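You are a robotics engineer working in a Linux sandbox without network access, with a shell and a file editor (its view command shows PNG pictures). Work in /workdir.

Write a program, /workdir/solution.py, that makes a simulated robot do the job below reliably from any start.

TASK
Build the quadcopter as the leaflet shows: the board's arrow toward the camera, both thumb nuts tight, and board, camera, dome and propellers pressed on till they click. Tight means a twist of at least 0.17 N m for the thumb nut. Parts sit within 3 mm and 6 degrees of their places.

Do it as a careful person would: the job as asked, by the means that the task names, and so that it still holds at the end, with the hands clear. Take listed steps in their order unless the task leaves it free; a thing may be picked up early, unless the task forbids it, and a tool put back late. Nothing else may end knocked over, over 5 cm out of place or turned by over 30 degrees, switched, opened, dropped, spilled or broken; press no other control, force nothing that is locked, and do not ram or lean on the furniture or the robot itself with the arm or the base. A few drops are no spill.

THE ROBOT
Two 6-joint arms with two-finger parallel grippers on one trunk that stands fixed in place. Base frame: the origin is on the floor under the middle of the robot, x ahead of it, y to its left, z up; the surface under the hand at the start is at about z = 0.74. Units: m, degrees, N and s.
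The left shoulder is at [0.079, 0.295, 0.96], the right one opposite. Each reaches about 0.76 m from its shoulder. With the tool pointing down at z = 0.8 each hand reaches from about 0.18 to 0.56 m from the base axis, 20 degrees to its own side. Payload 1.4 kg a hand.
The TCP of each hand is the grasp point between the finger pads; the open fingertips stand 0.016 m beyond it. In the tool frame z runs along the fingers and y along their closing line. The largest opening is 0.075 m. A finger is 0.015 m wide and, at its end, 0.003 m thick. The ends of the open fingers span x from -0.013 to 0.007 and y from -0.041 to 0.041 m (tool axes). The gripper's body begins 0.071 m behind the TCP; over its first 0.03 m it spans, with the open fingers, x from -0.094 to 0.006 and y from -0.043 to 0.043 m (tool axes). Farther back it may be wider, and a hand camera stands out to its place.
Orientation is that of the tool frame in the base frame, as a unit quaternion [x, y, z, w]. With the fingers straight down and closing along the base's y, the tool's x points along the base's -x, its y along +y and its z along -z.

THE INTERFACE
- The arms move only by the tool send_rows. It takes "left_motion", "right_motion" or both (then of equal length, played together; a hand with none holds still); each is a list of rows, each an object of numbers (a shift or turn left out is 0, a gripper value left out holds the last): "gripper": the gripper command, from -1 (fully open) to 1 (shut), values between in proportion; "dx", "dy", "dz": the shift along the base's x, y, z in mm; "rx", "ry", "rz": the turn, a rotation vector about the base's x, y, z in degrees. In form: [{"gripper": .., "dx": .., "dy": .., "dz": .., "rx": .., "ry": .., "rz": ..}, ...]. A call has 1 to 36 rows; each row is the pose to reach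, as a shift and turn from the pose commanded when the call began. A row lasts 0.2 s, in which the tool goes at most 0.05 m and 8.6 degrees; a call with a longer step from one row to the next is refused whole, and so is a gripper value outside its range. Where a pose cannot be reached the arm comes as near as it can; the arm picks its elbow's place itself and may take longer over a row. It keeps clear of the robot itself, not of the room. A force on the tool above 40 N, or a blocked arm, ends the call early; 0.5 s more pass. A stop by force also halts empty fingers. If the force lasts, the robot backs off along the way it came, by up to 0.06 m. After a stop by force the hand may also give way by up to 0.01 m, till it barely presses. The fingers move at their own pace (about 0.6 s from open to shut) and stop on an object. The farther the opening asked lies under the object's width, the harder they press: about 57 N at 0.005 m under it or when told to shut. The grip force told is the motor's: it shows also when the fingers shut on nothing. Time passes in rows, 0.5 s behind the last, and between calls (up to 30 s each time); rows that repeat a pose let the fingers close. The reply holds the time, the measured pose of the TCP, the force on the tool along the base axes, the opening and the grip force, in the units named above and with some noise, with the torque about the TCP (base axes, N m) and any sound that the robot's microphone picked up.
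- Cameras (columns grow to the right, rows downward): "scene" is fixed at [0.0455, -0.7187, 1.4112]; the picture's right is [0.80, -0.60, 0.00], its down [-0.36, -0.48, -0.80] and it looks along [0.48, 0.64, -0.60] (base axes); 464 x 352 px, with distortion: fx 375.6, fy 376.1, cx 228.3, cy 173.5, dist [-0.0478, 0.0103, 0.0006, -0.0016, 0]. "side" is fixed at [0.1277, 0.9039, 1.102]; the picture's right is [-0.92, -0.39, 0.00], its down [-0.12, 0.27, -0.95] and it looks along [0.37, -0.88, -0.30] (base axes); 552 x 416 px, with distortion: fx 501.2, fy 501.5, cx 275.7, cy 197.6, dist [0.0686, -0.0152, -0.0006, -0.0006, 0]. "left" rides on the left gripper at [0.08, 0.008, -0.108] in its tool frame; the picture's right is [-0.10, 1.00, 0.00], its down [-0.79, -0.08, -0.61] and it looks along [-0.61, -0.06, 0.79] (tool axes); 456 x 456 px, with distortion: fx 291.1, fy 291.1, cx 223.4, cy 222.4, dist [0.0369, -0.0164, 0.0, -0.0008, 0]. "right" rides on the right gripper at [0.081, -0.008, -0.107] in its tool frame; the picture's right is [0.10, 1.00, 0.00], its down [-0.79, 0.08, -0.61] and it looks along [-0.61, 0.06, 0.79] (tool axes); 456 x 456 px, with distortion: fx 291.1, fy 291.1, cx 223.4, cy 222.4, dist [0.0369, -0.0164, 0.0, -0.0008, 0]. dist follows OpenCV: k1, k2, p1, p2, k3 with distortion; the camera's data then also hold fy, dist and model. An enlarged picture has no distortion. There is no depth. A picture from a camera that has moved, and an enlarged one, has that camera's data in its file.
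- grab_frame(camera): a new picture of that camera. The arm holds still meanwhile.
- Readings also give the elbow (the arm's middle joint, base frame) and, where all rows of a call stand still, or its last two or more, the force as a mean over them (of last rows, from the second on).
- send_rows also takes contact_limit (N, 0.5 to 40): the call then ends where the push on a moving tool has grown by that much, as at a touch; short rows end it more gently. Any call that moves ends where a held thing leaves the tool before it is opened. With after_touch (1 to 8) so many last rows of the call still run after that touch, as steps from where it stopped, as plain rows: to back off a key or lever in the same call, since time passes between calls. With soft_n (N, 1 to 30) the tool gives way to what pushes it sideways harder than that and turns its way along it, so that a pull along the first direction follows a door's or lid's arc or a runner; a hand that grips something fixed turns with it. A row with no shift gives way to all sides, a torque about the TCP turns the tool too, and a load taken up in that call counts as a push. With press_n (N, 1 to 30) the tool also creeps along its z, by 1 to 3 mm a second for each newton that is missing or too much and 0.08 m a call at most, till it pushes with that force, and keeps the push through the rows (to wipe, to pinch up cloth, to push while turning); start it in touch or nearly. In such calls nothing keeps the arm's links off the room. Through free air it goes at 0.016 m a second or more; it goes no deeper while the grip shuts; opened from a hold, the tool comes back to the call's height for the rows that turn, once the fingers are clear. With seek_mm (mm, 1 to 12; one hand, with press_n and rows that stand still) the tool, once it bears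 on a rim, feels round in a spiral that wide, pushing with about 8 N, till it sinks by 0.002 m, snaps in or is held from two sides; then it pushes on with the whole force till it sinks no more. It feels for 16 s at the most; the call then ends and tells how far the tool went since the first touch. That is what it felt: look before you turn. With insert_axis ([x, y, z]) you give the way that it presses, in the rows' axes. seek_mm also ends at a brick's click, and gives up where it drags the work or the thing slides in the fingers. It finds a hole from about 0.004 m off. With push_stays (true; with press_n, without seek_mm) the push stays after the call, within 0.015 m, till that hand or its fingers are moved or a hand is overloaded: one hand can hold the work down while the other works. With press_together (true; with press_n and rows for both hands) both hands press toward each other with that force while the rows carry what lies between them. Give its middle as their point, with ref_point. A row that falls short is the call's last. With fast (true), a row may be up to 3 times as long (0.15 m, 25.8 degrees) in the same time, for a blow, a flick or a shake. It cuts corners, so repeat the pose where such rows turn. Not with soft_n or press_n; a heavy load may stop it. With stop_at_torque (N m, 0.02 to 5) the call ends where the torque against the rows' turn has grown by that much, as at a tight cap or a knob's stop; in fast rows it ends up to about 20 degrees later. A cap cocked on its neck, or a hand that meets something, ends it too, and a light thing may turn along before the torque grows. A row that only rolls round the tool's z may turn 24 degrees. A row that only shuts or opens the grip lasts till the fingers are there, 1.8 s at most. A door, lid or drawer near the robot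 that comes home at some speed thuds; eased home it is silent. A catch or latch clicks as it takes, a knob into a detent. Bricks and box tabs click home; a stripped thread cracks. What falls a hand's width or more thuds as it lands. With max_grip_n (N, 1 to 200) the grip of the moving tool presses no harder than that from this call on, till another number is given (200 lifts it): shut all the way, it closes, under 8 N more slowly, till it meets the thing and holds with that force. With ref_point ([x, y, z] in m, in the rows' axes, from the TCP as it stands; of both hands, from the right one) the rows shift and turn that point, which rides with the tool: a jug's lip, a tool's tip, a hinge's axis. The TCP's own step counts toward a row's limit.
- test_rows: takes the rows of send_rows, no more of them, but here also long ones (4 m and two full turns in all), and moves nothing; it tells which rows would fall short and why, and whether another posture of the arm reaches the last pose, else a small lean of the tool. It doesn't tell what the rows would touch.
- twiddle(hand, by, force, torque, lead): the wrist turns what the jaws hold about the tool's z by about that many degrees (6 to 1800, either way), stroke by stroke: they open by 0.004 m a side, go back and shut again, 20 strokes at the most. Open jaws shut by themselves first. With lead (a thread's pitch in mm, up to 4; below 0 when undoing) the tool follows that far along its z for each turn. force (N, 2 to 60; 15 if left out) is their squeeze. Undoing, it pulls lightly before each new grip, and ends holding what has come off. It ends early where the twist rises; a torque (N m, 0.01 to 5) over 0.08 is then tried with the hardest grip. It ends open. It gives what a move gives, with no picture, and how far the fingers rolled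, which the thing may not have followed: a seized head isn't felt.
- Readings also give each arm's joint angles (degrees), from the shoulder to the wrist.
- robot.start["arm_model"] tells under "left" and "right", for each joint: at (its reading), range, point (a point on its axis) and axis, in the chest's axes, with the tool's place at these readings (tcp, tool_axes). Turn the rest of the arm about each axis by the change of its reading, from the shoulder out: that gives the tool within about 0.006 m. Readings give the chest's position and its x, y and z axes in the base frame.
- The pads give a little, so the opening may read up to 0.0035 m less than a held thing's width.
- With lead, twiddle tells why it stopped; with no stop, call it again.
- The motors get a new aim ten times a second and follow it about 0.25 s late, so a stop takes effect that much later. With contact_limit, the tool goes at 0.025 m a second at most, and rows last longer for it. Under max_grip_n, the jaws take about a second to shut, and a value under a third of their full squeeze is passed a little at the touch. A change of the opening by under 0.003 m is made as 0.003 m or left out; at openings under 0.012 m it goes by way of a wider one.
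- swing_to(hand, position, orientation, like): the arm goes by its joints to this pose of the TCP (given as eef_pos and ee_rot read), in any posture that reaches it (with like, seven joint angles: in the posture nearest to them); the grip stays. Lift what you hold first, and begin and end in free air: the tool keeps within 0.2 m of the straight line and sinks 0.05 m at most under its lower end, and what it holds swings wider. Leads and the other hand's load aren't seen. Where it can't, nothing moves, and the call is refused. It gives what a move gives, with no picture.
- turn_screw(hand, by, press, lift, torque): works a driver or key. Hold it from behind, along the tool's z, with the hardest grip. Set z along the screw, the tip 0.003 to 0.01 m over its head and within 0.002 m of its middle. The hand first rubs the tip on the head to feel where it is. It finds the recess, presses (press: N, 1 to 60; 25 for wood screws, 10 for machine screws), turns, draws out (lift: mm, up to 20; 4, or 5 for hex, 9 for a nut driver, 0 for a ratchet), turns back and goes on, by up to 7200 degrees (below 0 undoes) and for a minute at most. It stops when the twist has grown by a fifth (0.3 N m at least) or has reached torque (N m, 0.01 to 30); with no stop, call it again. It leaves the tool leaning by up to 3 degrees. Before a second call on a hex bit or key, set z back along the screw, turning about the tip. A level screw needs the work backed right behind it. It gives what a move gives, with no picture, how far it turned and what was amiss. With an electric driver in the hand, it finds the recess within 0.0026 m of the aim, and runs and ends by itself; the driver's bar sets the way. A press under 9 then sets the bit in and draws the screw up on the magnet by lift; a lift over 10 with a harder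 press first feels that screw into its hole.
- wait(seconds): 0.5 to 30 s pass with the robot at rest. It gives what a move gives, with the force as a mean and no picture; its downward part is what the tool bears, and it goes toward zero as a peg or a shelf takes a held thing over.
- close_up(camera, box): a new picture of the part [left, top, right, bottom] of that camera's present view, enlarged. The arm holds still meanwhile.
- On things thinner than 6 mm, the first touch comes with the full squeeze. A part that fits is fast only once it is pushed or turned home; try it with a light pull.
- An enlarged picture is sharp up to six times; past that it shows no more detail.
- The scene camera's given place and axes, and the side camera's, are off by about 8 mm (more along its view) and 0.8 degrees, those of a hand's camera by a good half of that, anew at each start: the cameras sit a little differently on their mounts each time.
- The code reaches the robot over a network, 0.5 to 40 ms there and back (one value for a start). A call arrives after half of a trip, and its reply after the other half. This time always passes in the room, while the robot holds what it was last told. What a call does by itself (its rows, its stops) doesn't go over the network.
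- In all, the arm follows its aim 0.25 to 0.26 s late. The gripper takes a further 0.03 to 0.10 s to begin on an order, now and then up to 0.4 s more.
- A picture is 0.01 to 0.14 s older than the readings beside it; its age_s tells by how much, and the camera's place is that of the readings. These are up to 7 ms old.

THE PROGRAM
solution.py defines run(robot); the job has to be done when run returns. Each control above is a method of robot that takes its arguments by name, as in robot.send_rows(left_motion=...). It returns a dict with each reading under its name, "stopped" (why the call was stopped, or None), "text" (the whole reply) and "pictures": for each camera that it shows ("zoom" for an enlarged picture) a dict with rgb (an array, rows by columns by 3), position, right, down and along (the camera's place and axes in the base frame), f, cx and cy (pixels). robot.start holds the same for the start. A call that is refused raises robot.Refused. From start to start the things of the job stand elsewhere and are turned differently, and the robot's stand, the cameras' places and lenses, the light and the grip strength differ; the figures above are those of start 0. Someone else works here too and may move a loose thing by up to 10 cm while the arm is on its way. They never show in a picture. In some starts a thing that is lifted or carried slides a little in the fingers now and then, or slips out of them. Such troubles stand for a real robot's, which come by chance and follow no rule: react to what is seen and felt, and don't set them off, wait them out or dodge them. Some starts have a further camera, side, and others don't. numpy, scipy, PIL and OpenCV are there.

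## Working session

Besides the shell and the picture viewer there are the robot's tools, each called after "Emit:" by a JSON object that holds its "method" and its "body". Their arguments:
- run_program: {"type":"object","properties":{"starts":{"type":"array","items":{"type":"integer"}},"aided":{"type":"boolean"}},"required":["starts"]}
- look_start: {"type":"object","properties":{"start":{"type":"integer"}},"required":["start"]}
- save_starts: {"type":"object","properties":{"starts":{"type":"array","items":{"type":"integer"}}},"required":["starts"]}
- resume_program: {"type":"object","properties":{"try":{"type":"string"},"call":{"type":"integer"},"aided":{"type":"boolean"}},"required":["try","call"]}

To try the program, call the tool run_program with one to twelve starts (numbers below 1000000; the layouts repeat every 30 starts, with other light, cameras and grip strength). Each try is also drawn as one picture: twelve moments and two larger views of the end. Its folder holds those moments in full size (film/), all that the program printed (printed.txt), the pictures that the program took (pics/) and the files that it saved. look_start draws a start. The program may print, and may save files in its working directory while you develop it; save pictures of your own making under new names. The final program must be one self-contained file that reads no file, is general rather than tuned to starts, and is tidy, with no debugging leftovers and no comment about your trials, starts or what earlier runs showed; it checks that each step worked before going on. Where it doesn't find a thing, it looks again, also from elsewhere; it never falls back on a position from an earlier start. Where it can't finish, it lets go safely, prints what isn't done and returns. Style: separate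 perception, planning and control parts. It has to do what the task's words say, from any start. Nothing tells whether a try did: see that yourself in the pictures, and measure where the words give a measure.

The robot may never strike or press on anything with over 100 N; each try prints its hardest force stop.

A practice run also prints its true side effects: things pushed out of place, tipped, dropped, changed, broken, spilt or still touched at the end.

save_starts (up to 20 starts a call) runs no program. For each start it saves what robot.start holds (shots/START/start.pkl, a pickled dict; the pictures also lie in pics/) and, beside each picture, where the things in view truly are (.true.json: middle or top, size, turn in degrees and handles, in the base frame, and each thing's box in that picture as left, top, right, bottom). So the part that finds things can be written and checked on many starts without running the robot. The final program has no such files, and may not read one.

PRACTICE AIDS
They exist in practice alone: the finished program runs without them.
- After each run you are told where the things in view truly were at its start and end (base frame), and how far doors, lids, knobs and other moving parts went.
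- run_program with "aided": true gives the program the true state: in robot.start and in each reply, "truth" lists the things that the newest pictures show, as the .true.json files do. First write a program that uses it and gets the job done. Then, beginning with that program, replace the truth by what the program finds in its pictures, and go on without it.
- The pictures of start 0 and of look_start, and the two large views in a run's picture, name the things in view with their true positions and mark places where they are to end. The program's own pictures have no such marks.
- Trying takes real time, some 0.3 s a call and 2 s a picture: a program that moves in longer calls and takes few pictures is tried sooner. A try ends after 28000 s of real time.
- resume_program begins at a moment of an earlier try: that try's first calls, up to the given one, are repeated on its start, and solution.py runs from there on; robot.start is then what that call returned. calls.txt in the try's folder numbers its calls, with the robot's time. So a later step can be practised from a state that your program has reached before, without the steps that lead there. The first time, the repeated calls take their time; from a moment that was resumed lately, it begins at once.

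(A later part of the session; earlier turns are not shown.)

View /workdir/runs/053_start234/film.png

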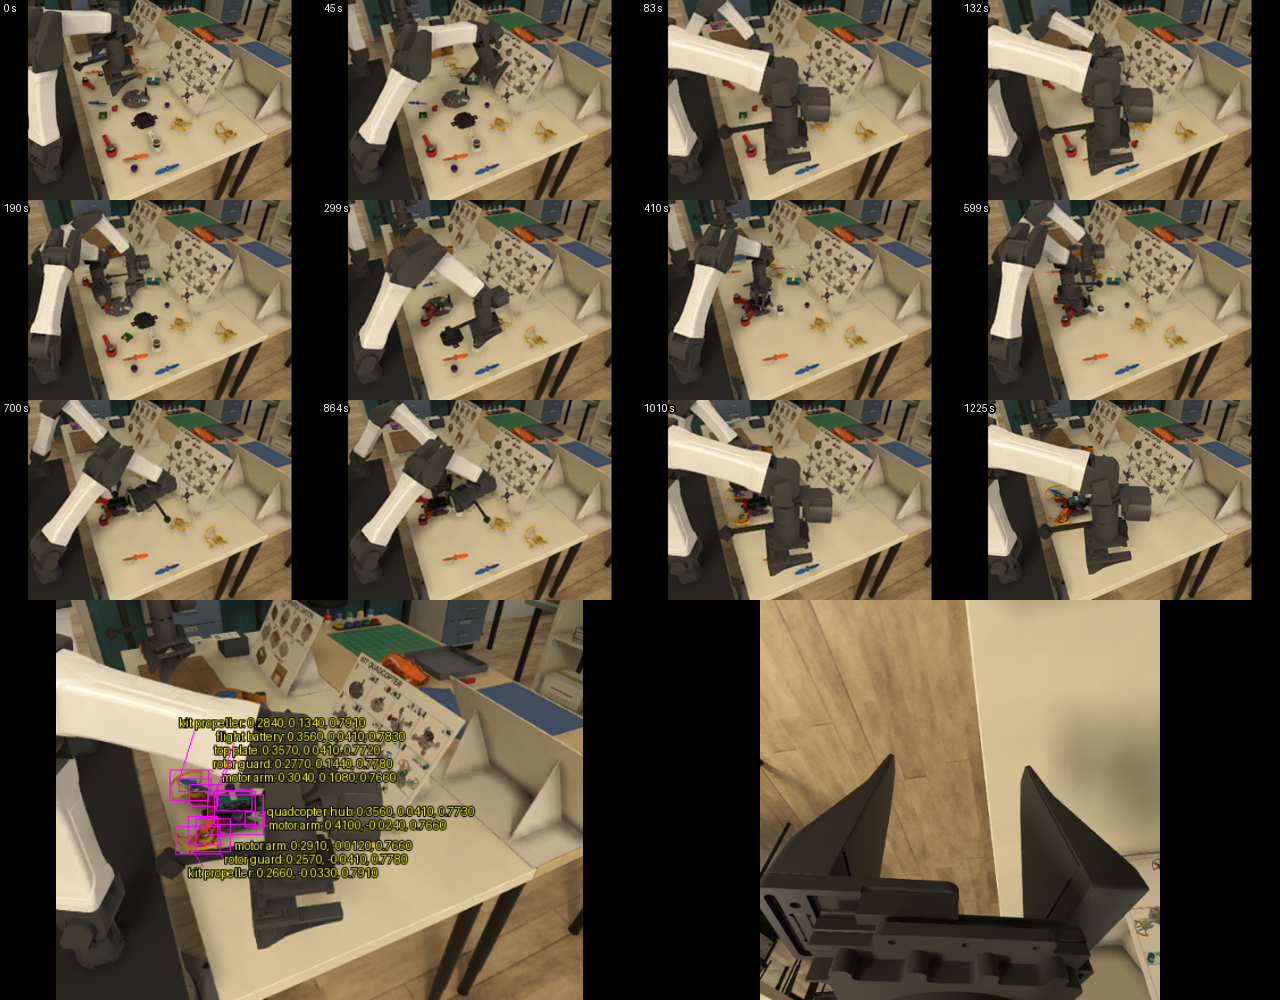

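```bash
cd /workdir && cat > dev/dev_end.py <<'E'
import numpy as np,sys
# hub x y yaw | 4 arms x y yaw | 4 guards x y yaw | 4 props x y   (mm)
D={
229:([370,-39,-94],[[308,-96,-136],[314,25,132],[433,18,43],[427,-101,-47]],[[458,-134,-47],[466,48,43],[284,58,132],[276,-127,-136]],[[284,-119],[292,49],[457,40],[450,-125]]),
230:([367,-26,-91],[[306,-85,-134],[309,37,132],[428,33,45],[426,-86,-44]],[[458,-117,-44],[275,-117,-135],[459,65,45],[280,70,131]],[[284,-109],[288,61],[451,57],[450,-109]]),
231:([348,-1,-94],[[284,-55,-140],[293,64,131],[412,56,43],[405,-64,-47]],[[435,-97,-47],[445,86,42],[264,97,132],[249,-83,-141]],[[259,-76],[272,88],[436,78],[427,-88]]),
232:([372,-27,-97],[[305,-80,-141],[319,39,130],[438,26,40],[425,-93,-50]],[[454,-127,-50],[290,73,130],[472,55,40],[271,-108,-141]],[[280,-100],[298,64],[463,47],[446,-118]]),
234:([356,41,-97],[[291,-12,-140],[304,108,127],[422,95,40],[410,-24,-49]],[[439,-58,-49],[456,124,39],[277,144,126],[257,-41,-140]],[[266,-33],[284,134],[447,116],[432,-49]]),
235:([369,-1,-91],[[308,-60,-136],[311,60,133],[429,59,46],[429,-61,-43]],[[461,-91,-43],[461,90,45],[280,93,134],[275,-90,-136]],[[284,-82],[288,84],[452,82],[453,-83]]),
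236:([373,-39,-96],[[307,-92,-142],[321,28,127],[439,15,41],[427,-104,-49]],[[456,-138,-49],[294,63,127],[473,44,40],[273,-120,-141]],[[282,-112],[301,54],[464,36],[449,-129]]),
237:([362,10,-96],[[298,-45,-138],[309,76,128],[428,64,41],[417,-55,-48]],[[447,-88,-48],[462,93,40],[281,110,129],[264,-74,-139]],[[273,-67],[289,102],[452,85],[439,-79]]),
238:([364,-58,-96],[[298,-112,-140],[309,7,131],[428,-3,42],[419,-123,-48]],[[264,-140,-141],[280,40,131],[462,27,41],[448,-156,-48]],[[273,-133],[287,31],[452,19],[441,-147]]),
239:([362,1,-93],[[299,-57,-137],[305,64,132],[424,58,44],[419,-62,-46]],[[451,-93,-44],[456,89,43],[266,-87,-137],[275,96,133]],[[275,-79],[283,88],[447,81],[442,-85]]),
247:([365,-27,-95],[[300,-82,-140],[310,37,131],[429,28,42],[420,-92,-48]],[[450,-125,-48],[462,58,42],[265,-111,-140],[281,72,131]],[[275,-103],[289,62],[454,50],[442,-116]]),
256:([369,46,-94],[[313,109,133],[306,-10,-138],[433,102,43],[426,-17,-47]],[[456,-50,-47],[466,133,42],[283,142,133],[272,-40,-138]],[[282,-32],[291,133],[457,125],[448,-41]])}
u=lambda a:np.array([np.cos(np.radians(a)),np.sin(np.radians(a))])
for s,(h,A,G,P) in D.items():
    out=[]
    for k in (45,135,225,315):
        y=h[2]+k; n=np.array([-u(y)[1],u(y)[0]]); near=lambda L:min(L,key=lambda p:np.hypot(*(np.array(p[:2])-h[:2]-100*u(y))))
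        a,g,p=near(A),near(G),near(P); t=lambda q:(np.array(q[:2])-h[:2])@n
        ga=np.array(g[:2])-a[:2]; na=np.array([-u(a[2])[1],u(a[2])[0]])
        out.append(f'{(a[2]-y+180)%360-180:+d}° a{t(a):+.1f} p{t(p):+.1f} g{t(g):+.1f} (g/a{ga@na:+.1f})')
    print(s,' | '.join(out))
E
python3 dev/dev_end.py; grep -n "truly" runs/053_start234/*.txt | head -2
```

```text
229 +2° a+2.3 p+4.0 g+4.1 (g/a+0.2) | +2° a+1.7 p+2.5 g+2.7 (g/a-0.6) | +1° a+0.3 p+1.1 g+1.3 (g/a+0.2) | +3° a+2.3 p+4.0 g+4.7 (g/a+0.1)
230 +2° a+0.8 p+2.0 g+2.2 (g/a-0.1) | +1° a+0.1 p+1.4 g+1.6 (g/a+0.7) | -2° a-2.0 p-3.6 g-4.1 (g/a-0.5) | +2° a+0.1 p+2.0 g+1.6 (g/a-0.1)
231 +2° a+1.7 p+2.5 g+2.7 (g/a-0.6) | +2° a+1.0 p+1.9 g+2.0 (g/a-0.6) | +0° a-1.1 p-1.0 g-0.9 (g/a+0.2) | -1° a-1.2 p-1.8 g-3.1 (g/a-1.0)
232 +2° a+1.1 p+2.3 g+3.1 (g/a+0.4) | +2° a+1.1 p+2.3 g+3.1 (g/a+0.4) | +2° a+1.1 p+2.3 g+3.1 (g/a+0.4) | +1° a+0.5 p+0.9 g+1.6 (g/a+0.4)
234 +3° a+2.5 p+4.5 g+4.5 (g/a-0.4) | +2° a+1.9 p+3.1 g+3.8 (g/a+0.4) | -1° a-0.3 p-0.5 g-1.2 (g/a-0.1) | +2° a+1.7 p+2.9 g+3.7 (g/a+0.4)
235 +3° a+1.5 p+3.5 g+3.7 (g/a-0.1) | +2° a+1.5 p+2.0 g+1.6 (g/a-1.5) | -1° a-0.7 p-0.8 g-1.3 (g/a+0.2) | +0° a+0.1 p-0.8 g-1.3 (g/a-1.3)
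236 +2° a+1.1 p+2.4 g+2.2 (g/a-0.4) | +2° a+0.4 p+1.0 g+1.6 (g/a-0.4) | -2° a-1.8 p-2.6 g-2.8 (g/a+0.5) | -1° a-0.3 p-0.5 g+0.0 (g/a+1.1)
237 +3° a+1.8 p+3.8 g+4.4 (g/a+0.2) | +2° a+0.4 p+1.6 g+1.6 (g/a-0.4) | -1° a-0.3 p-1.2 g+0.0 (g/a+1.1) | +3° a+2.5 p+3.8 g+3.6 (g/a-1.2)
238 +3° a+1.8 p+3.8 g+3.6 (g/a-0.5) | +3° a+2.5 p+4.5 g+4.4 (g/a-0.5) | +2° a+1.8 p+3.8 g+3.6 (g/a+0.2) | +1° a+0.4 p+1.0 g+0.8 (g/a-0.4)
239 +2° a+0.2 p+1.9 g+3.2 (g/a+1.5) | +2° a+0.9 p+2.6 g+2.5 (g/a+0.1) | +0° a+0.2 p+0.5 g+1.1 (g/a+0.9) | +1° a+0.9 p+1.2 g+1.2 (g/a-0.6)
247 +2° a+0.4 p+1.8 g+2.1 (g/a+0.2) | +2° a+1.0 p+1.8 g+2.8 (g/a+0.2) | +1° a+1.0 p+1.0 g+0.7 (g/a-1.1) | +0° a+0.4 p+0.4 g+0.1 (g/a-0.3)
256 +2° a+1.7 p+2.5 g+2.7 (g/a-0.6) | +2° a+0.3 p+1.9 g+2.0 (g/a+0.2) | +2° a+0.9 p+1.8 g+1.9 (g/a-0.6) | +1° a+0.9 p+1.8 g+1.3 (g/a-0.5)
```

```bash
cd /workdir && grep -nE "arm" runs/053_start234/log.txt | grep -vE " try | confirm | held " | sed -n 20,200p | cut -c1-150 | awk 'NR%1==0' | grep -E "seat|SEEN|MOVE|HOLDER|gripped|inspect" | head -60; grep -n "def steadying" -A32 src/h_plan.py
```

```text
658:283 272s MOVE red arm right 0.80 tilt 0.00 [ 25.01 -20.98] [26.96 -3.95] -135.60 seat
679:292 280s gripped red arm 26.60 27.90
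715:307 290s SEEN red arm [-0.56 -0.55 -0.11  0.14  0.11 -0.28]
726:311 292s MOVE white arm right 1.18 tilt 8.00 [ 42.   -26.04] [43.6  -4.11] -45.66 seat
744:320 300s gripped white arm 26.60 27.90
776:334 308s SEEN white arm [-1.78 -2.81 10.98 -0.37  0.1  -0.01]
789:339 311s SEEN white arm [-0.2   3.19 10.76  0.17  0.39 -0.11]
802:344 315s SEEN white arm [ 0.71 -1.41 11.06 -0.12  0.08  0.03]
818:350 319s SEEN white arm [-0.35 -0.66  0.3  -0.13  0.05 -0.02]
829:354 321s MOVE red arm left 2.42 tilt 0.00 [24.54 30.5 ] [27.16 12.86] 134.00 seat
848:364 333s gripped red arm 15.40 16.00
885:379 343s SEEN red arm [-0.31 -0.1   0.09 -0.09  0.1  -0.19]
896:383 345s MOVE white arm left 3.39 tilt 0.00 [33.65 32.67] [43.8  12.59] 44.25 seat
913:392 355s gripped white arm 26.60 27.90
951:407 367s SEEN white arm [-0.14  0.26 -0.05 -0.04  0.11  0.07]
1112:482 428s gripped white arm 26.60 27.90
1527:673 675s gripped white arm 25.60 27.90
373:    def steadying(self, hand, spot):
374-        """The best grip of a mounted motor that leaves room for the other hand to turn above a spot; or None."""
375-        grips, moves = self.grips['arm'], []
376-        openings = grips.widths + 2 * TAKE_GAP
377-        for arm in self.scene.those('mounted', 'arm'):
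378-            clouds = gripper_cloud(arm.T @ grips.tools, openings)
379-            apart = np.linalg.norm(clouds[..., :2] - spot[:2], axis=2) + np.maximum(TABLE + 0.1 - clouds[..., 2], 0)
380-            costs = grips.costs / 2 + self.room(arm).costs(hand, arm.T @ grips.tools, openings)
381-            costs += np.where(apart.min(axis=1) > 0.115, 150 * np.maximum(0.14 - apart.min(axis=1), 0), np.inf)
382-            k = np.argmin(costs)
383-            moves.append(Move(costs[k], hand, arm, grips.tools[k], grips.widths[k], arm.T))
384-        return min((move for move in moves if np.isfinite(move.cost)), key=lambda move: move.cost, default=None)
385-
386-    def pushing(self, part):
387-        """The best way to set the shut fingertips on top of a part; or None."""
388-        top = (0, 0, part.model.corners[:, 2].max())
389-        tools = np.array([aimed(top, heading) @ place(-PINCH[0], 0, -16 * MM) for heading in ANY])
390-        room = self.room(part)
391-        moves = [Move(cost, hand, part, tool, 0, part.T) for hand in self.scene.hands
392-                 for cost, tool in zip(room.costs(hand, part.T @ tools, 0), tools) if np.isfinite(cost)]
393-        return min(moves, key=lambda move: move.cost, default=None)
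394-
395-    def onward(self, hand, seats):
396-        """Where to go with a part that is still held after a setback: on to its place if it can, else aside."""
397-        part, hub, move = hand.held, self.scene.hub, None
398-        hand.balks += 1
399-        if hub.state != 'unseen' and hand.balks < 3:
400-            move = (self.direct(hub, [self.site], 50) if part is hub else
401-                    self._seating([(seat, part) for seat in seats if str(seat) == str(part) and not seat.part], 26))
402-        return move or self.aside(part)
403-
404-    def clear(self, parts, lane=None):
405-        """A move that sets one of some parts aside, and not into a lane; or None."""
```

```bash
cd /workdir; cat src/g_scene.py
```

```text
# ======================================================================================
# Perception: finding and following the parts
# ======================================================================================

HUES = ('red', 'orange', 'yellow', 'green', 'teal', 'blue', 'purple')
# What gives a part away: the pixels' class, their middle on the part and their radius (mm), and their least area (cm²).
TELLTALES = {'grey hub': ('dark', (0, 0, 10), 65, 45), 'black plate': ('dark', (0, 0, 8), 45, 25),
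             'teal battery': ('teal', (0, 0, 25), 40, 7), 'red arm': ('red', (-20, 0, 18), 55, 6),
             'white arm': ('dark', (0, 0, 33), 16, 0.4), 'yellow guard': ('yellow', (16, 0, 10), 55, 3),
             'blue prop': ('blue', (0, 0, 7), 50, 2.5), 'orange prop': ('orange', (0, 0, 7), 50, 2.5),
             'green board': ('green', (0, 0, 10), 22, 2.5), 'red camera': ('red', (0, 0, 18), 15, 1.3),
             'purple nut': ('purple', (0, 0, 18), 14, 1), 'white dome': ('faint', (0, 0, 8), 26, 0.8)}
WHITE_BODY = ('faint', (-25, 0, 15), 50, 1.5)
# The map of the table: its cells' size and their middles, with rows along x and columns along y.
CELL = 4 * MM
GRID = np.stack(np.meshgrid(np.arange(0.1, 0.86, CELL), np.arange(-0.76, 0.76, CELL), [TABLE], indexing='ij'),
                axis=-1)[:, :, 0].astype(np.float32)
# The share of a model's edges that must show in a picture: to find a part, to follow one, and to do so with more signs.
FOUND, FOLLOWED, FAINT = 0.62, 0.5, 0.38
# The parts whose outline is much the same after a quarter turn.
SQUARISH = ('hub', 'board', 'camera')


def white_of(rgb):
    """The table top's colour, from a picture that is mostly of the table."""
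    pixels = rgb[:300:3, ::3].reshape(-1, 3).astype(float)
    brightness = pixels.sum(axis=1)
    return np.median(pixels[brightness > np.percentile(brightness, 75)], axis=0)


def colour_masks(view):
    """Which pixels have each of the kit's hues, are dark, or look like the table: with faint edges, or plain."""
    features = view.smooth(0.8)
    chroma = np.linalg.norm(features[..., 1:], axis=2) / (features[..., 0] + 0.08)
    hues = unit((np.array([COLOURS[hue] for hue in HUES]) @ TO_FEATURE.T)[:, 1:])
    nearest = np.argmax(features[..., 1:] @ hues.T, axis=2)
    masks = {hue: (nearest == k) & (chroma > 0.55) for k, hue in enumerate(HUES)}
    masks['dark'] = (chroma <= 0.55) & (features[..., 0] < 0.5)
    masks['table'] = (chroma < 0.16) & (features[..., 0] > 0.55)
    steepness = np.hypot(*(cv2.Sobel(view.smooth(1.2)[..., 0], cv2.CV_32F, a, 1 - a) / 8 for a in (0, 1)))
    masks['faint'] = (steepness > 0.014) & (cv2.erode(masks['table'].astype(np.uint8), np.ones((3, 3))) > 0)
    masks['plain'] = masks['table'] & (cv2.dilate((steepness > 0.018).astype(np.uint8), disc(4)) == 0)
    return masks


def disc(radius):
    return cv2.getStructuringElement(cv2.MORPH_ELLIPSE, (2 * radius + 1,) * 2)


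def silhouette(view, bodies, grow=0):
    mask = np.zeros(view.size[::-1], np.uint8)
    for model, T in bodies:
        pixels = np.clip(view.pixels(apply(T, model.corners)), -5000, 5000).round().astype(np.int32)
        for hull in model.hulls(pixels):
            cv2.fillConvexPoly(mask, cv2.convexHull(hull), 1)
    return cv2.dilate(mask, disc(grow)) > 0


def frame_of(view, model, T):
    """The corners of the pixel box round a model."""
    pixels = view.pixels(apply(T, model.corners))
    return pixels.min(axis=0), pixels.max(axis=0)


def colour_match(view, model, T, others):
    """The share of a model's visible surface that has about the colour it should have, and the share in view."""
    low, high = frame_of(view, model, T)
    xs, ys = (np.linspace(a, b, 28) for a, b in zip(low, high))
    pixels = np.stack(np.meshgrid(xs, ys), axis=-1).reshape(-1, 2)
    own = np.isfinite(model.cast(T, view.rays(pixels))[0])
    pixels = pixels[own & view.holds(pixels)]
    _, body, expected, _ = cast_all([(model, T), *others], view.rays(pixels))
    if np.sum(body == 0) < 5:
        return 0.0, 0.0
    column, row = pixels[body == 0].round().astype(int).T
    found, expected = view.smooth(0.8)[row, column], expected[body == 0]
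    tints = [f[:, 1:] / (f[:, :1] + 0.15) for f in (found, expected)]
    alike = np.linalg.norm(tints[0] - tints[1], axis=1) < 0.25 + 0.5 * np.linalg.norm(tints[1], axis=1)
    ratio = (found[:, 0] + 0.1) / (expected[:, 0] + 0.1)
    return float(np.mean(alike & (ratio > 0.5) & (ratio < 1.9))), float(len(found) / own.sum())


def convincing(view, model, others, fit, second):
    """Whether a fit shows its model: by its edges alone, or else by its colours and a second fit that agrees."""
    return fit.score > FOLLOWED or (fit.score > FAINT and length((second.T - fit.T)[:3, 3]) < 1.5 * MM
                                    and colour_match(view, model, fit.T, others)[0] > 0.5)


def from_above(view, camera, masks, height):
    """Masks of a view laid on the map, as if all that they show were at one height over the table."""
    seen = apply(inv(camera), GRID + (0, 0, height))
    pixels = np.where((np.linalg.norm(seen, axis=2) < 0.62)[..., None], view.pixels(seen), -9).astype(np.float32)
    return cv2.remap(np.dstack(masks).astype(np.float32), pixels, None, cv2.INTER_LINEAR)


class Scene:
    """Keeps track of the kit's parts through the pictures of the hand cameras."""

    def __init__(self, hands):
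        self.hands = hands
        self.parts = [Part(kind, colour) for kind, colour, count in KIT for _ in range(count)]
        self.hub, self.belief = self.parts[0], Belief(hands, self.parts)
        self.glimpses, self.hints, self.bare = [], {str(part): [] for part in self.parts}, None

    def those(self, state=None, kind=None, colour=None):
        return [part for part in self.parts if state in (None, part.state) and kind in (None, part.kind)
                and colour in (None, part.colour)]

    def whole(self, part):
        """The model of a part with all that is mounted on it."""
        return part.model.joined([(p.model, inv(part.T) @ p.T) for p in self.parts if p.rides_on(part)])

    def calibrate(self, hand):
        """Finds the table's colour in a hand's camera, and where that camera truly sits, from the fingers in it."""
        picture = hand.picture()
        hand.white = white_of(picture['rgb'])
        views = [View(picture, hand.white), View(hand.picture([88, 130, 368, 410]), hand.white)]
        fingers, told, carry = gripper_model(hand.opening), inv(hand.told_mount), adjoint(hand.told_mount)
        T = shift_into_place(views[0], fingers, told, [], 36).T
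        fit = refine(views, fingers, T, carry @ spread(4, 0.3) @ carry.T, (), (12, 12, 6, 3), told)
        log('calibrate', hand.name, fit.score, twist_of(told @ inv(fit.T)) / U, hand.white)
        if fit.score > FOUND:
            hand.mount = inv(fit.T)
        return fit.score > FOUND

    def _around(self, hand, view, without=(), riders=False):
        """The gripper and the parts that may show in a view, as models with their poses in the camera."""
        bodies, to_camera = [(gripper_model(hand.opening), inv(hand.mount))], inv(hand.T @ hand.mount)
        bodies += [(gripper_model(other.opening), to_camera @ other.T) for other in self.hands
                   if other is not hand and length(other.T[:3, 3] - hand.T[:3, 3]) < 0.3]
        for part in self.parts:
            left_out = any(part is other or (riders and part.rides_on(other)) for other in without)
            if part.state != 'unseen' and not left_out and not (part.rides_on(self.hub) and self.hub.state == 'unseen'):
                T = to_camera @ part.T
                low, high = frame_of(view, part.model, T)
                if T[2, 3] > 0.02 and np.all(high > 0) and np.all(low < view.size):
                    bodies.append((part.model, T))
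        return bodies

    def _view(self, hand):
        hand.view = View(hand.picture(), hand.white)
        self.belief.note_move(hand)
        return hand.view

    def _zoom(self, hand, model, T, least=0.1):
        """An enlarged view, at least that many metres wide, of a model that is at T in a hand's camera."""
        low, high = (np.clip(corner, 0, hand.view.size) for corner in frame_of(hand.view, model, T))
        side = int(np.clip(max(*(high - low) + 24, least * hand.view.f / T[2, 3]), 76, hand.view.size.min()))
        left, top = np.clip((low + high - side) / 2, 0, hand.view.size - side).astype(int).tolist()
        view = View(hand.picture([left, top, left + side, top + side]), hand.white)
        self.belief.note_move(hand)
        return view

    def look(self, hand):
        """Takes a picture, follows the loose parts in it, and searches it for those that are missing."""
        view = self._view(hand)
        eye = (hand.T @ hand.mount)[:3, 3]
        loose = sorted(self.those('loose'), key=lambda part: length(part.T[:3, 3] - eye))
        if not any([self._follow(hand, view, part) for part in loose]) and len(loose) > len(self.those('loose')) + 1:
            # When nothing is where it should be, the picture was taken while the arm still swayed.
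            for part in loose:
                part.state = 'loose'
            return
        masks = colour_masks(view)
        for kind, colour, _ in KIT:
            for part in self.those('unseen', kind, colour):
                spots = self._seeds(hand, TELLTALES[str(part)], masks, self._around(hand, view))
                if not any(self._try(hand, view, part, spot) for spot in spots):
                    break
            if not self.those('unseen', kind, colour):
                self.hints[f'{colour} {kind}'].clear()
        if self.bare is None:
            self.glimpses.append((hand, hand.angles, masks['plain']))
        show(self, hand, view, 'look')

    def inspect(self, hand, part):
        """Looks closely at a loose or mounted part; true if it is about where it was thought to be."""
        view = self._zoom(hand, self.whole(part), self.belief.expect(hand, part)[0])
        found = self._follow(hand, view, part)
        if found:
            self._check_heading(hand, view, part)
        show(self, hand, view, 'inspect')
        return found

    def _check_heading(self, hand, view, part):
        """Tests a loose, squarish part at its other quarter turns in an enlarged view, and keeps the best."""
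        if part.kind in SQUARISH and part.state == 'loose':
            T, others = self.belief.expect(hand, part)[0], self._around(hand, view, [part], riders=True)
            scores = [refine([view], self.whole(part), T @ place(yaw=yaw), spread(1, 2), others, (8, 5, 3)).score
                      for yaw in (0, 90, 180, 270)]
            log('heading', part, np.array(scores))
            if max(scores) > scores[0] + 0.04:
                part.local = part.local @ place(yaw=90 * np.argmax(scores))

    def _follow(self, hand, view, part):
        """Fits a part near its expected place, and tells whether it is there; None if too little of that is in view.

        A part that is clearly not there counts as unseen again.
        """
        model, (T, covariance) = self.whole(part), self.belief.expect(hand, part)
        low, high = frame_of(view, model, T)
        if T[2, 3] < 0.02 or length(T[:3, 3]) > 0.6 or np.any(high < 0) or np.any(low > view.size):
            return None
        others, scale = self._around(hand, view, [part], riders=True), view.f / T[2, 3]
        share = colour_match(view, model, T, others)[1]
        if share < 0.2 and len(Outline(view, model, T, others)) < 100:
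            return None
        reach = 3 * math.sqrt(np.linalg.eigvalsh(covariance[:3, :3])[-1]) * scale
        start = shift_into_place(view, model, T, others, reach).T if reach > 7 else T
        fit = moved = refine([view], model, start, 2 * covariance, others, (8, 5, 3), T)
        log('follow', hand.name, part, share, reach, fit.score, fit.count, self.belief.surprise(hand, part, fit), twist_of(inv(T) @ fit.T) / U)
        if fit.count < 10:
            return None
        if fit.score < FOUND or self.belief.surprise(hand, part, fit) > 25:
            yaws = (-14, -7, 0, 7, 14) if part.period else (0,)
            start = max((shift_into_place(view, model, T @ place(yaw=yaw), others, reach + 12 * MM * scale)
                         for yaw in yaws), key=lambda trial: trial.score).T
            wider = covariance + spread((10, 10, 0.3), (0.3, 0.3, 10))
            moved = refine([view], model, start, wider, others, (10, 6, 3), T)
            log('moved?', moved.score, twist_of(inv(T) @ moved.T) / U)
            least = max(FOUND, fit.score + (0.05 if fit.score < FOUND else -0.03))
            if (share > 0.4 or moved.count > 150) and moved.score > least:
                self.belief.doubt(part.root, 10, 10)
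                fit = moved
        if convincing(view, model, others, fit, moved) and self.belief.surprise(hand, part, fit) < 40:
            self.belief.update(hand, part, fit)
            return True
        if part.state == 'loose' and share > 0.6 and length(T[:3, 3]) < 0.45:
            log('LOST', part)
            part.state = 'unseen'
        return False

    @staticmethod
    def _seeds(hand, telltale, masks, known):
        """Places on the table where pixels that no known body explains suggest a part, the likeliest first."""
        view, (name, point, radius, least) = hand.view, telltale
        unexplained = ~silhouette(view, known, 5 if name == 'faint' else 3)
        layers = from_above(view, hand.T @ hand.mount, [masks[name] & unexplained, masks['table'] & unexplained,
                                                        unexplained], point[2] * MM)
        sigma = 0.6 * radius * MM / CELL
        area = cv2.GaussianBlur(layers[..., 0], (0, 0), sigma) * 2 * math.pi * (100 * sigma * CELL) ** 2
        round_about = cv2.blur(layers, (int(2 * (radius + 25) * MM / CELL),) * 2)
        peaks = ((area == cv2.dilate(area, np.ones((int(sigma) * 2 + 1,) * 2))) & (area > least)
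                 & (round_about[..., 1] > 0.25 * round_about[..., 2]))
        return GRID[peaks][np.argsort(-area[peaks])] + (0, 0, point[2] * MM)

    def _try(self, hand, view, part, spot):
        """Tests whether a missing part stands at a spot, at any yaw, and confirms that in an enlarged picture."""
        others, camera, model = self._around(hand, view), hand.T @ hand.mount, self.whole(part)
        _, point, radius, _ = TELLTALES[str(part)]
        reach = (0.35 * radius + 9) * MM * view.f / apply(inv(camera), spot)[2]
        starts = (inv(camera) @ place(*spot, yaw) @ pose(None, -np.array(point) * MM)
                  for yaw in np.arange(0, part.period or 1, 15))
        trials = [shift_into_place(view, model, T, others[:1], reach) for T in starts]
        if max(trial.score for trial in trials) < 0.28:
            return False
        last, fits = part.local, []
        for T in (trial.T for trial in sorted(trials, key=lambda trial: -trial.score * trial.count)[:3]):
            part.local = place(*(camera @ T)[:2, 3], TABLE, yaw_of(camera @ T))
            self.belief.forget(part, 15, 10)
            prior, covariance = self.belief.expect(hand, part)
            fit = refine([view], model, T, covariance, others, (10, 6, 3), prior)
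            fits.append((fit, part.local, prior, covariance))
        fit, part.local, prior, covariance = max(fits, key=lambda entry: entry[0].score)
        colour, share = colour_match(view, model, fit.T, others)
        log('try', hand.name, part, (camera @ fit.T)[:3, 3] * 100, yaw_of(camera @ fit.T), max(t.score for t in trials), fit.score, fit.count, colour, share)
        if fit.score > 0.66 and fit.count > 15 and colour > 0.4:
            self.hints[str(part)].append((fit.score * min(fit.count, 100), part.middle))
        if fit.score > 0.56 and colour > 0.4 and share > (0.8 if part.colour == 'white' else 0.55):
            zoom = self._zoom(hand, model, fit.T)
            fit = refine([zoom], model, fit.T, covariance, others, (12, 8, 5, 3), prior)
            log('confirm', part, fit.score, fit.count, colour_match(zoom, model, fit.T, others), self.belief.surprise(hand, part, fit))
            show(self, hand, zoom, 'confirm', [(model, fit.T)])
            if fit.score > (0.55 if part.kind == 'dome' else FOUND) and self.belief.surprise(hand, part, fit) < 25:
                part.state, part.sought = 'loose', False
                self.belief.update(hand, part, fit)
                self._check_heading(hand, zoom, part)
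                return True
        part.local = last
        return False

    def _guesses(self, hand, part):
        """Poses in a hand's camera for a part that was lost: in each lie, on the table or on other things."""
        camera, masks = hand.T @ hand.mount, colour_masks(hand.view)
        for telltale in [TELLTALES[str(part)]] + [WHITE_BODY] * (str(part) == 'white arm'):
            unlike = [other for other in self.parts if telltale[0] in HUES and other.colour != part.colour]
            spots = self._seeds(hand, telltale, masks, self._around(hand, hand.view, unlike))
            nearest = sorted(spots, key=lambda spot: length(spot - part.middle))[:3]
            for spot, lie, height in itertools.product(nearest, part.lies, (0, 0.022, 0.044)):
                point, ray = apply(lie, np.array(telltale[1]) * MM), spot - camera[:3, 3]
                at = spot + ray * (TABLE + height + point[2] - spot[2]) / ray[2]
                for yaw in range(0, 360 if abs(lie[2, 2]) < 0.5 else part.period or 1, 15):
                    yield inv(camera) @ place(*at, yaw) @ pose(None, -point) @ lie

    def find_askew(self, hand, part):
        """Searches a hand's last view for a lost part that may have fallen over, or onto other things."""
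        view, model, others = hand.view, part.model, self._around(hand, hand.view)
        trials = [shift_into_place(view, model, T, others[:1], 0.03 * view.f / T[2, 3])
                  for T in self._guesses(hand, part) if T[2, 3] > 0.05]
        fits = [refine([view], model, trial.T, spread(8, 15), others, (10, 6, 4, 3))
                for trial in sorted(trials, key=lambda trial: -trial.score * trial.count ** 0.5)[:14]]
        fits = [fit for fit in fits if fit.score > FOUND and fit.count > 20
                and min(colour_match(view, model, fit.T, others)) > 0.55]
        log('askew?', part, len(trials), [round(fit.score, 2) for fit in fits])
        if fits:
            best = sorted(fits, key=lambda fit: -fit.score)[:5]
            zoom = self._zoom(hand, model, best[0].T)
            fit = max((refine([zoom], model, fit.T, spread(8, 10), others, (16, 12, 8, 5, 3)) for fit in best),
                      key=lambda fit: fit.score * min(fit.count, 60))
            T = hand.T @ hand.mount @ fit.T
            log('askew', part, fit.score, fit.count, T[:3, 3] * 100, tilt_of(T), (apply(T, model.corners)[:, 2].min() - TABLE) / MM)
            show(self, hand, zoom, 'askew', [(model, fit.T)])
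            if fit.score > 0.66 and fit.count > 40 and -8 * MM < apply(T, model.corners)[:, 2].min() - TABLE < 0.06:
                part.lie_at(T)
                part.sought = False
                self.belief.forget(part, 4, 4)

    def hint(self, part, visited):
        """The likeliest spot, away from those visited, at which a part like this seemed to show; or None."""
        taken = visited + [other.middle for other in self.those(None, part.kind) if other.state != 'unseen']
        hints = [hint for hint in self.hints[str(part)] if all(length((hint[1] - at)[:2]) > 0.035 for at in taken)]
        return max(hints, key=lambda hint: hint[0], default=(0, None))[1]

    def inspect_held(self, hand):
        """Fits the held part in the fingers; false if it should show there and does not."""
        part = hand.held
        model, T, taken = self.whole(part), inv(hand.mount) @ part.local, inv(hand.mount) @ hand.taken
        view = hand.zoom = self._zoom(hand, model, T, 0.12)
        others = self._around(hand, view, [part], riders=True)
        fit = max((refine([view], model, T, spread((1, 1, 0.3), (1, 1, 3)), others, reaches, taken)
                   for reaches in ((4, 3), (12, 8, 5, 3))), key=lambda f: f.score)
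        free = refine([view], model, fit.T, spread(4, 6), others, (12, 8, 5, 3))
        if free.score < FOUND:
            start = shift_into_place(view, model, T, others, 10 * MM * view.f / T[2, 3]).T
            free = max(free, refine([view], model, start, spread(6, 10), others, (24, 16, 10, 5, 3), T),
                       key=lambda f: f.score)
        log('held', part, fit.score, fit.count, twist_of(inv(taken) @ fit.T) / U, 'free', free.score, twist_of(inv(taken) @ free.T) / U)
        if free.score > max(FOLLOWED, fit.score + 0.06):
            fit, hand.taken = free, hand.mount @ free.T
        there = convincing(view, model, others, fit, free)
        if there:
            part.local = hand.mount @ fit.T
        show(self, hand, view, 'held')
        return there or fit.count < 10

    def inspect_target(self, hand, part):
        """Follows what the held part is to go on, in the same picture or else in its own; false if it is missed."""
        found = self._follow(hand, hand.zoom, part)
        show(self, hand, hand.zoom, 'held')
        if not found:
            self.look(hand)
            found = part.root.state != 'unseen' and self.inspect(hand, part.root) is not False
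        return found

    def misfit(self, hand, part, seat):
        """How a mounted part lies off its seat, as a twist; None if it can't be made out."""
        T = self.belief.expect(hand, part)[0]
        view = self._zoom(hand, part.model, T, 0.12)
        self._follow(hand, view, self.hub)
        T, others = self.belief.expect(hand, part)[0], self._around(hand, view, [part])
        fit = refine([view], part.model, T, spread((0.7, 0.7, 3), (3, 3, 5)), others, (16, 10, 5, 3))
        off = twist_of(inv(self.belief.expect(hand, part.parent)[0] @ seat) @ fit.T)
        log('misfit', part, fit.score, fit.count, off / U)
        show(self, hand, view, 'seat')
        return off if fit.score > FOLLOWED else None

    def map_table(self):
        """Finds the cells of the map with plain table top or a part in them, and with nothing else above."""
        votes, own = np.zeros((3, *GRID.shape[:2])), np.zeros(GRID.shape[:2], np.uint8)
        for hand, angles, plain in self.glimpses:
            camera = hand.gauge.truly(angles)[0] @ hand.mount
            bodies = [(part.model, inv(camera) @ part.T) for part in self.those('loose')]
            bodies = [(gripper_model(WIDE), inv(hand.mount))] + [(model, T) for model, T in bodies if T[2, 3] > 0.1]
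            vote = np.where(plain, 1, -1) * ~silhouette(hand.view, bodies, 9)
            votes += [from_above(hand.view, camera, [vote], height) for height in (0, 0.02, 0.04)]
        for part in self.those('loose'):
            cells = np.rint((apply(part.T, part.model.corners) - GRID[0, 0])[:, 1::-1] / CELL).astype(np.int32)
            cv2.fillConvexPoly(own, cv2.convexHull(cells), 1)
        bare = (votes[0] > 0.3) & np.all(votes > -0.3, axis=0) | cv2.dilate(own, disc(5)) & (votes[0] > -0.3) | own
        _, labels, stats, _ = cv2.connectedComponentsWithStats(1 - cv2.morphologyEx(bare, cv2.MORPH_CLOSE, disc(2)))
        bare = ((labels == 0) | (stats[labels, cv2.CC_STAT_AREA] < 60)).astype(np.uint8)
        _, labels, stats, _ = cv2.connectedComponentsWithStats(cv2.morphologyEx(bare, cv2.MORPH_OPEN, disc(6)))
        self.bare = labels == 1 + np.argmax(stats[1:, cv2.CC_STAT_AREA])
```

```bash
cd /workdir && cat src/f_belief.py src/i_hand.py
```

```text
# ======================================================================================
# Perception: what is believed about the parts and the arms
# ======================================================================================

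SOLIDS = {'hub': hub_solids, 'camera': camera_solids, 'board': board_solids, 'arm': arm_solids, 'plate': plate_solids,
          'nut': nut_solids, 'guard': guard_solids, 'prop': prop_solids, 'battery': battery_solids, 'dome': dome_solids}
KIT = [('hub', 'grey', 1), ('plate', 'black', 1), ('battery', 'teal', 1), ('arm', 'red', 2), ('arm', 'white', 2),
       ('guard', 'yellow', 4), ('prop', 'blue', 2), ('prop', 'orange', 2), ('board', 'green', 1), ('camera', 'red', 1),
       ('nut', 'purple', 2), ('dome', 'white', 1)]
# The turn after which a part looks the same again; 0 for round ones.
PERIODS = {'plate': 180, 'battery': 180, 'prop': 180, 'nut': 0, 'dome': 0}


def lies_of(model, period):
    """The ways in which a model may lie at z = 0: upright, on a side that does not leave it too high, upside down."""
    sides = {0: [rx(90)], 180: [rx(90), ry(90)]}.get(period, [rx(90), rx(-90), ry(90), ry(-90)])
    turns = [np.eye(3), *[R for R in sides if np.ptp(model.corners @ R[2]) < 0.045], rx(180)]
    return [pose(R, (0, 0, -(model.corners @ R[2]).min())) for R in turns]


class Part:
    """A piece of the kit. It is 'unseen', 'loose' on the table, 'held' by a hand, or 'mounted' on another part."""

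    def __init__(self, kind, colour):
        self.kind, self.colour, self.period = kind, colour, PERIODS.get(kind, 360)
        self.model = Model(SOLIDS[kind](colour))
        self.lies = lies_of(self.model, self.period)
        self.state, self.parent, self.local, self.sought = 'unseen', None, None, False

    def __str__(self):
        return f'{self.colour} {self.kind}'

    @property
    def T(self):
        return self.local if self.parent is None else self.parent.T @ self.local

    @property
    def middle(self):
        return apply(self.T, (self.model.corners.min(axis=0) + self.model.corners.max(axis=0)) / 2)

    @property
    def root(self):
        return self.parent.root if isinstance(self.parent, Part) else self

    @property
    def askew(self):
        """Whether it is loose, but does not stand upright on the table."""
        return self.state == 'loose' and (tilt_of(self.local) > 1 or self.local[2, 3] > TABLE + 1 * MM)

    @property
    def fallen(self):
        return self.state == 'loose' and tilt_of(self.local) > 20

    def lie_at(self, T):
        """Notes where it lies loose; if that is nearly upright on the table, it is taken to be so exactly."""
        upright = tilt_of(T) < 5 and T[2, 3] < TABLE + 5 * MM
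        self.state, self.parent, self.local = 'loose', None, place(*T[:2, 3], TABLE, yaw_of(T)) if upright else T

    def rides_on(self, other):
        return self.parent is other or (isinstance(self.parent, Part) and self.parent.rides_on(other))


class Belief:
    """A Kalman filter over both arms' errors and over each part's shift and turn on what carries it.

    A part that lies askew has more freedom than that, and is simply taken to be where it was last seen.
    """

    def __init__(self, hands, parts):
        sizes = [len(Gauge.DOUBT)] * len(hands) + [3] * len(parts)
        ends = np.cumsum(sizes)
        self.span = {thing: np.arange(end - size, end) for thing, size, end in zip([*hands, *parts], sizes, ends)}
        self.P = np.diag(np.r_[np.tile(Gauge.DOUBT, len(hands)), np.zeros(3 * len(parts))] ** 2)
        self.last = {hand: hand.angles for hand in hands}

    def forget(self, part, shift_mm, turn_deg):
        """Drops what is known of a part's place, but for the given doubt."""
        self.P[self.span[part], :] = self.P[:, self.span[part]] = 0
        self.doubt(part, shift_mm, turn_deg)

    def doubt(self, part, shift_mm, turn_deg):
        span = self.span[part]
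        self.P[span, span] += np.array([shift_mm * MM, shift_mm * MM, turn_deg * DEG]) ** 2

    def note_move(self, hand):
        """Lets the passing part of an arm's error fade as its joints move."""
        travel = length(hand.angles - self.last[hand])
        if travel > 0.05:
            kept, play = 0.85 * math.exp(-travel / 20), self.span[hand][Gauge.PLAY]
            hand.gauge.error[Gauge.PLAY] *= kept
            self.P[play, :] *= kept
            self.P[:, play] *= kept
            self.P[play, play] += (1 - kept ** 2) * Gauge.DOUBT[Gauge.PLAY] ** 2
            self.P[self.span[hand], self.span[hand]] += (0.01 * Gauge.DOUBT) ** 2 * min(1.0, travel / 30)
            self.last[hand] = hand.angles

    def _slopes(self, hand, part):
        """A part's pose in a hand's camera, and its twist there for each entry of the state."""
        tool, arm = hand.gauge.truly(hand.angles)
        T, slopes, link = part.T, np.zeros((6, len(self.P))), part
        slopes[:, self.span[hand]] = -adjoint(inv(T) @ tool) @ arm
        while link is not None:
            slopes[:, self.span[link]] = adjoint(inv(T) @ link.T @ pose(link.local[:3, :3].T))[:, [0, 1, 5]]
            link = link.parent
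        return inv(tool @ hand.mount) @ T, slopes

    def expect(self, hand, part):
        """Where a hand's camera should see a part, and the covariance of that."""
        T, slopes = self._slopes(hand, part)
        return T, slopes @ self.P @ slopes.T + (spread(2, 3) if part.askew else spread(0.3, 0.3))

    def _weigh(self, hand, part, fit):
        T, slopes = self._slopes(hand, part)
        covariance = np.linalg.inv(fit.information + np.linalg.inv(spread(100, 60)))
        miss = twist_of(inv(T) @ fit.T) + covariance @ fit.pull
        noise = 4 * covariance + spread(0.25, (0.4, 0.4, 0.3 if part.period else 180))
        return miss, slopes, slopes @ self.P @ slopes.T + noise + spread(2, 3) * part.askew

    def surprise(self, hand, part, fit):
        """The squared Mahalanobis distance of a fit from what was expected."""
        miss, _, total = self._weigh(hand, part, fit)
        return float(miss @ np.linalg.solve(total, miss))

    def update(self, hand, part, fit):
        if part.askew:
            part.lie_at(hand.T @ hand.mount @ fit.T)
            self.forget(part, 2, 3)
            return
        miss, slopes, total = self._weigh(hand, part, fit)
        total = total * max(1.0, miss @ np.linalg.solve(total, miss) / 12)
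        gain = np.linalg.solve(total, slopes @ self.P).T
        step, shrink = gain @ miss, gain @ slopes @ self.P
        self.P -= (shrink + shrink.T) / 2
        for thing, span in self.span.items():
            if not isinstance(thing, Part):
                thing.gauge.error += step[span]
            elif thing.state in ('loose', 'mounted'):
                dx, dy, yaw = step[span]
                thing.local = pose(turn([0, 0, yaw]) @ thing.local[:3, :3], thing.local[:3, 3] + (dx, dy, 0))
# ======================================================================================
# Control: moving one hand
# ======================================================================================

def camera_pose(picture):
    u, _, vt = np.linalg.svd(np.array([picture['right'], picture['down'], picture['along']], float).T)
    return pose(u @ vt, picture['position'])


class Hand:
    """Moves one tool through true poses, allowing for the arm's errors and for its joints' friction."""

    def __init__(self, robot, name):
        self.robot, self.name, self.side = robot, name, 1 if name == 'left' else -1
        self.linkage = Linkage(robot.start['arm_model'][name], np.array(robot.start['chest position']))
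        self.gauge = Gauge(self.linkage)
        self.friction, self.bias = np.array([0.15, 0.34, 0.15, 0.15, 0.2, 0.22]), np.zeros(6)
        self.held, self.taken, self.width, self.balks = None, None, None, 0
        self.clicked = self.pressing = self.swaying = False
        self._note(robot.start)
        self.command, self.in_step = self.read, False
        self.told_mount = inv(self.read) @ camera_pose(robot.start['pictures'][name])
        self.mount, self.white, self.view, self.zoom = self.told_mount, None, None, None

    def _note(self, reply):
        self.reply, self.opening = reply, reply[self.name + '_width']
        self.clicked |= any(sound in str(reply.get('heard')) for sound in ('snap', 'click'))
        self.read = pose(Rotation.from_quat(reply[self.name + '_ee_rot']).as_matrix(), reply[self.name + '_eef_pos'])
        return reply

    @property
    def angles(self):
        return self.linkage.solve(self.read)

    @property
    def T(self):
        return self.gauge.truly(self.angles)[0]

    @property
    def gripping(self):
        return self.reply[self.name + '_grasp_force'] > 5

    @property
    def holding(self):
        """Whether the fingers still stand as they did on the part that they took."""
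        return self.gripping and self.opening > max(self.width - 0.007, 0.004)

    def picture(self, box=None):
        """A picture of this hand's camera, enlarged if a box is given; it is taken anew while the arm still sways."""
        for _ in range(3):
            if self.swaying:
                self._note(self.robot.wait(seconds=0.5))
            if box is None:
                picture = self.robot.grab_frame(camera=self.name)['pictures'][self.name]
            else:
                picture = self.robot.close_up(camera=self.name, box=box)['pictures']['zoom']
            before, self.read = self.read, camera_pose(picture) @ inv(self.told_mount)
            self.swaying = length((self.read - before)[:3, 3]) > 3 * MM
            if not self.swaying:
                break
        return picture

    def _rows(self, commands, step):
        """Splits a path of commanded poses into steps that are short enough."""
        before = self.command
        for T in commands:
            shift, swing = T[:3, 3] - before[:3, 3], turn_of(T[:3, :3] @ before[:3, :3].T)
            n = max(1, math.ceil(length(shift) / step), math.ceil(length(swing) / (8.3 * DEG)))
            yield from (pose(turn(swing * k / n) @ before[:3, :3], before[:3, 3] + shift * k / n)
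                        for k in range(1, n + 1))
            before = T

    def _send(self, commands, opening=None, **options):
        rows = []
        for T in commands:
            values = np.r_[(T[:3, 3] - self.command[:3, 3]) / MM, turn_of(T[:3, :3] @ self.command[:3, :3].T) / DEG]
            rows.append(dict(zip(('dx', 'dy', 'dz', 'rx', 'ry', 'rz'), values.round(3).tolist())))
            if opening is not None:
                rows[-1]['gripper'] = float(np.clip(1 - 2 * opening / WIDE, -1, 1))
        reply = self._note(self.robot.send_rows(**{self.name + '_motion': rows}, **options))
        self.command, self.swaying = commands[-1], length((commands[-1] - self.command)[:3, 3]) > 0.1
        log('rows', self.name, len(rows), options, reply)
        if reply['stopped'] or 'press_n' in options:
            self.command, self.in_step = self.read, False
        elif 'out of reach' in reply['text']:
            self.command, self.in_step = self.linkage.frames(self.angles + self.bias)[0], False
        return reply

    def get_in_step(self):
        """Makes the commanded pose a known one again, if the arm can take it; for free air only."""
        if not self.in_step:
            T = self.read
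            with contextlib.suppress(self.robot.Refused):
                self._note(self.robot.swing_to(hand=self.name, position=T[:3, 3].tolist(),
                                               orientation=Rotation.from_matrix(T[:3, :3]).as_quat().tolist(),
                                               like=self.reply[self.name + '_joint angles']))
                self.command, self.in_step = T, True

    def follow(self, poses, step=0.045, opening=None, free=True, **options):
        """Goes through true poses, by at most step a row; false if the move was stopped."""
        before, lead, commands = self.angles, np.zeros(6), []
        for T in poses:
            q = self.gauge.joints(T)
            lead = np.clip(lead + (q - before) / 0.15, -1, 1)
            commands.append(self.linkage.frames(q + self.bias + lead * self.friction)[0])
            before = q
        rows = list(self._rows(commands, step))
        while rows:
            turned = [length(turn_of(T[:3, :3] @ self.command[:3, :3].T)) > 160 * DEG for T in rows[:36]]
            n = turned.index(True) if any(turned) else len(turned)
            stopped = self._send(rows[:n], opening, **options)['stopped']
            if stopped:
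                # A finger that still touched a part which was let go stops the call as it comes clear.
                return self.held is None and 'left the tool' in stopped and self.line(poses[-1], free=False)
            rows = rows[n:]
        log('Q', self.name, free, self.in_step, self.held is not None, before, self.angles, lead, self.bias, self.friction)
        if free and self.in_step and before[2] > 60:
            miss = np.clip(before - self.angles, -0.4, 0.4)
            self.bias = np.clip(self.bias + 0.15 * miss, -1.5, 1.5)
            self.friction = np.clip(self.friction + 0.1 * miss * lead, 0.03, 1.0)
        return True

    def line(self, goal, step=0.03, **options):
        """Goes to a pose along a straight line."""
        start = self.T
        shift, swing = goal[:3, 3] - start[:3, 3], turn_of(goal[:3, :3] @ start[:3, :3].T)
        n = max(1, math.ceil(length(shift) / step))
        return self.follow([pose(turn(swing * k / n) @ start[:3, :3], start[:3, 3] + shift * k / n)
                            for k in range(1, n + 1)], **options)

    def sweep(self, goal):
        """Poses on the way to a goal, as the joints would go there."""
        start, end = self.angles, self.gauge.joints(goal)
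        poses = [self.gauge.truly(start + (end - start) * s)[0] for s in np.linspace(0, 1, 5)]
        n = 4 * max(max(length(b[:3, 3] - a[:3, 3]) / 0.043, length(turn_of(b[:3, :3] @ a[:3, :3].T)) / (7.6 * DEG))
                    for a, b in zip(poses, poses[1:]))
        return [self.gauge.truly(start + (end - start) * s)[0] for s in np.linspace(0, 1, math.ceil(n) + 2)[1:]]

    def set_opening(self, opening):
        """Moves the fingers; if a jolt halts them, they are told again."""
        if self._send([self.command], opening)['stopped']:
            self._send([self.command], opening)

    def press(self, force):
        """Pushes straight down with a force, which stays until the hand is moved."""
        self._send([self.command] * 12, press_n=force, insert_axis=[0, 0, -1], push_stays=True)
        self.pressing = force > 1

    def ease(self):
        if self.pressing:
            self.press(1)

    def shove(self, force):
        """Pushes down harder than press can, by aiming deep and stopping at a force."""
        self.pressing = self.line(raised(self.T, -0.08), free=False, contact_limit=force)
        self.ease()

    @property
    def torque(self):
        """The torque that resists a clockwise turn about the vertical."""
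        return self.reply[self.name + '_torque'][2]
```

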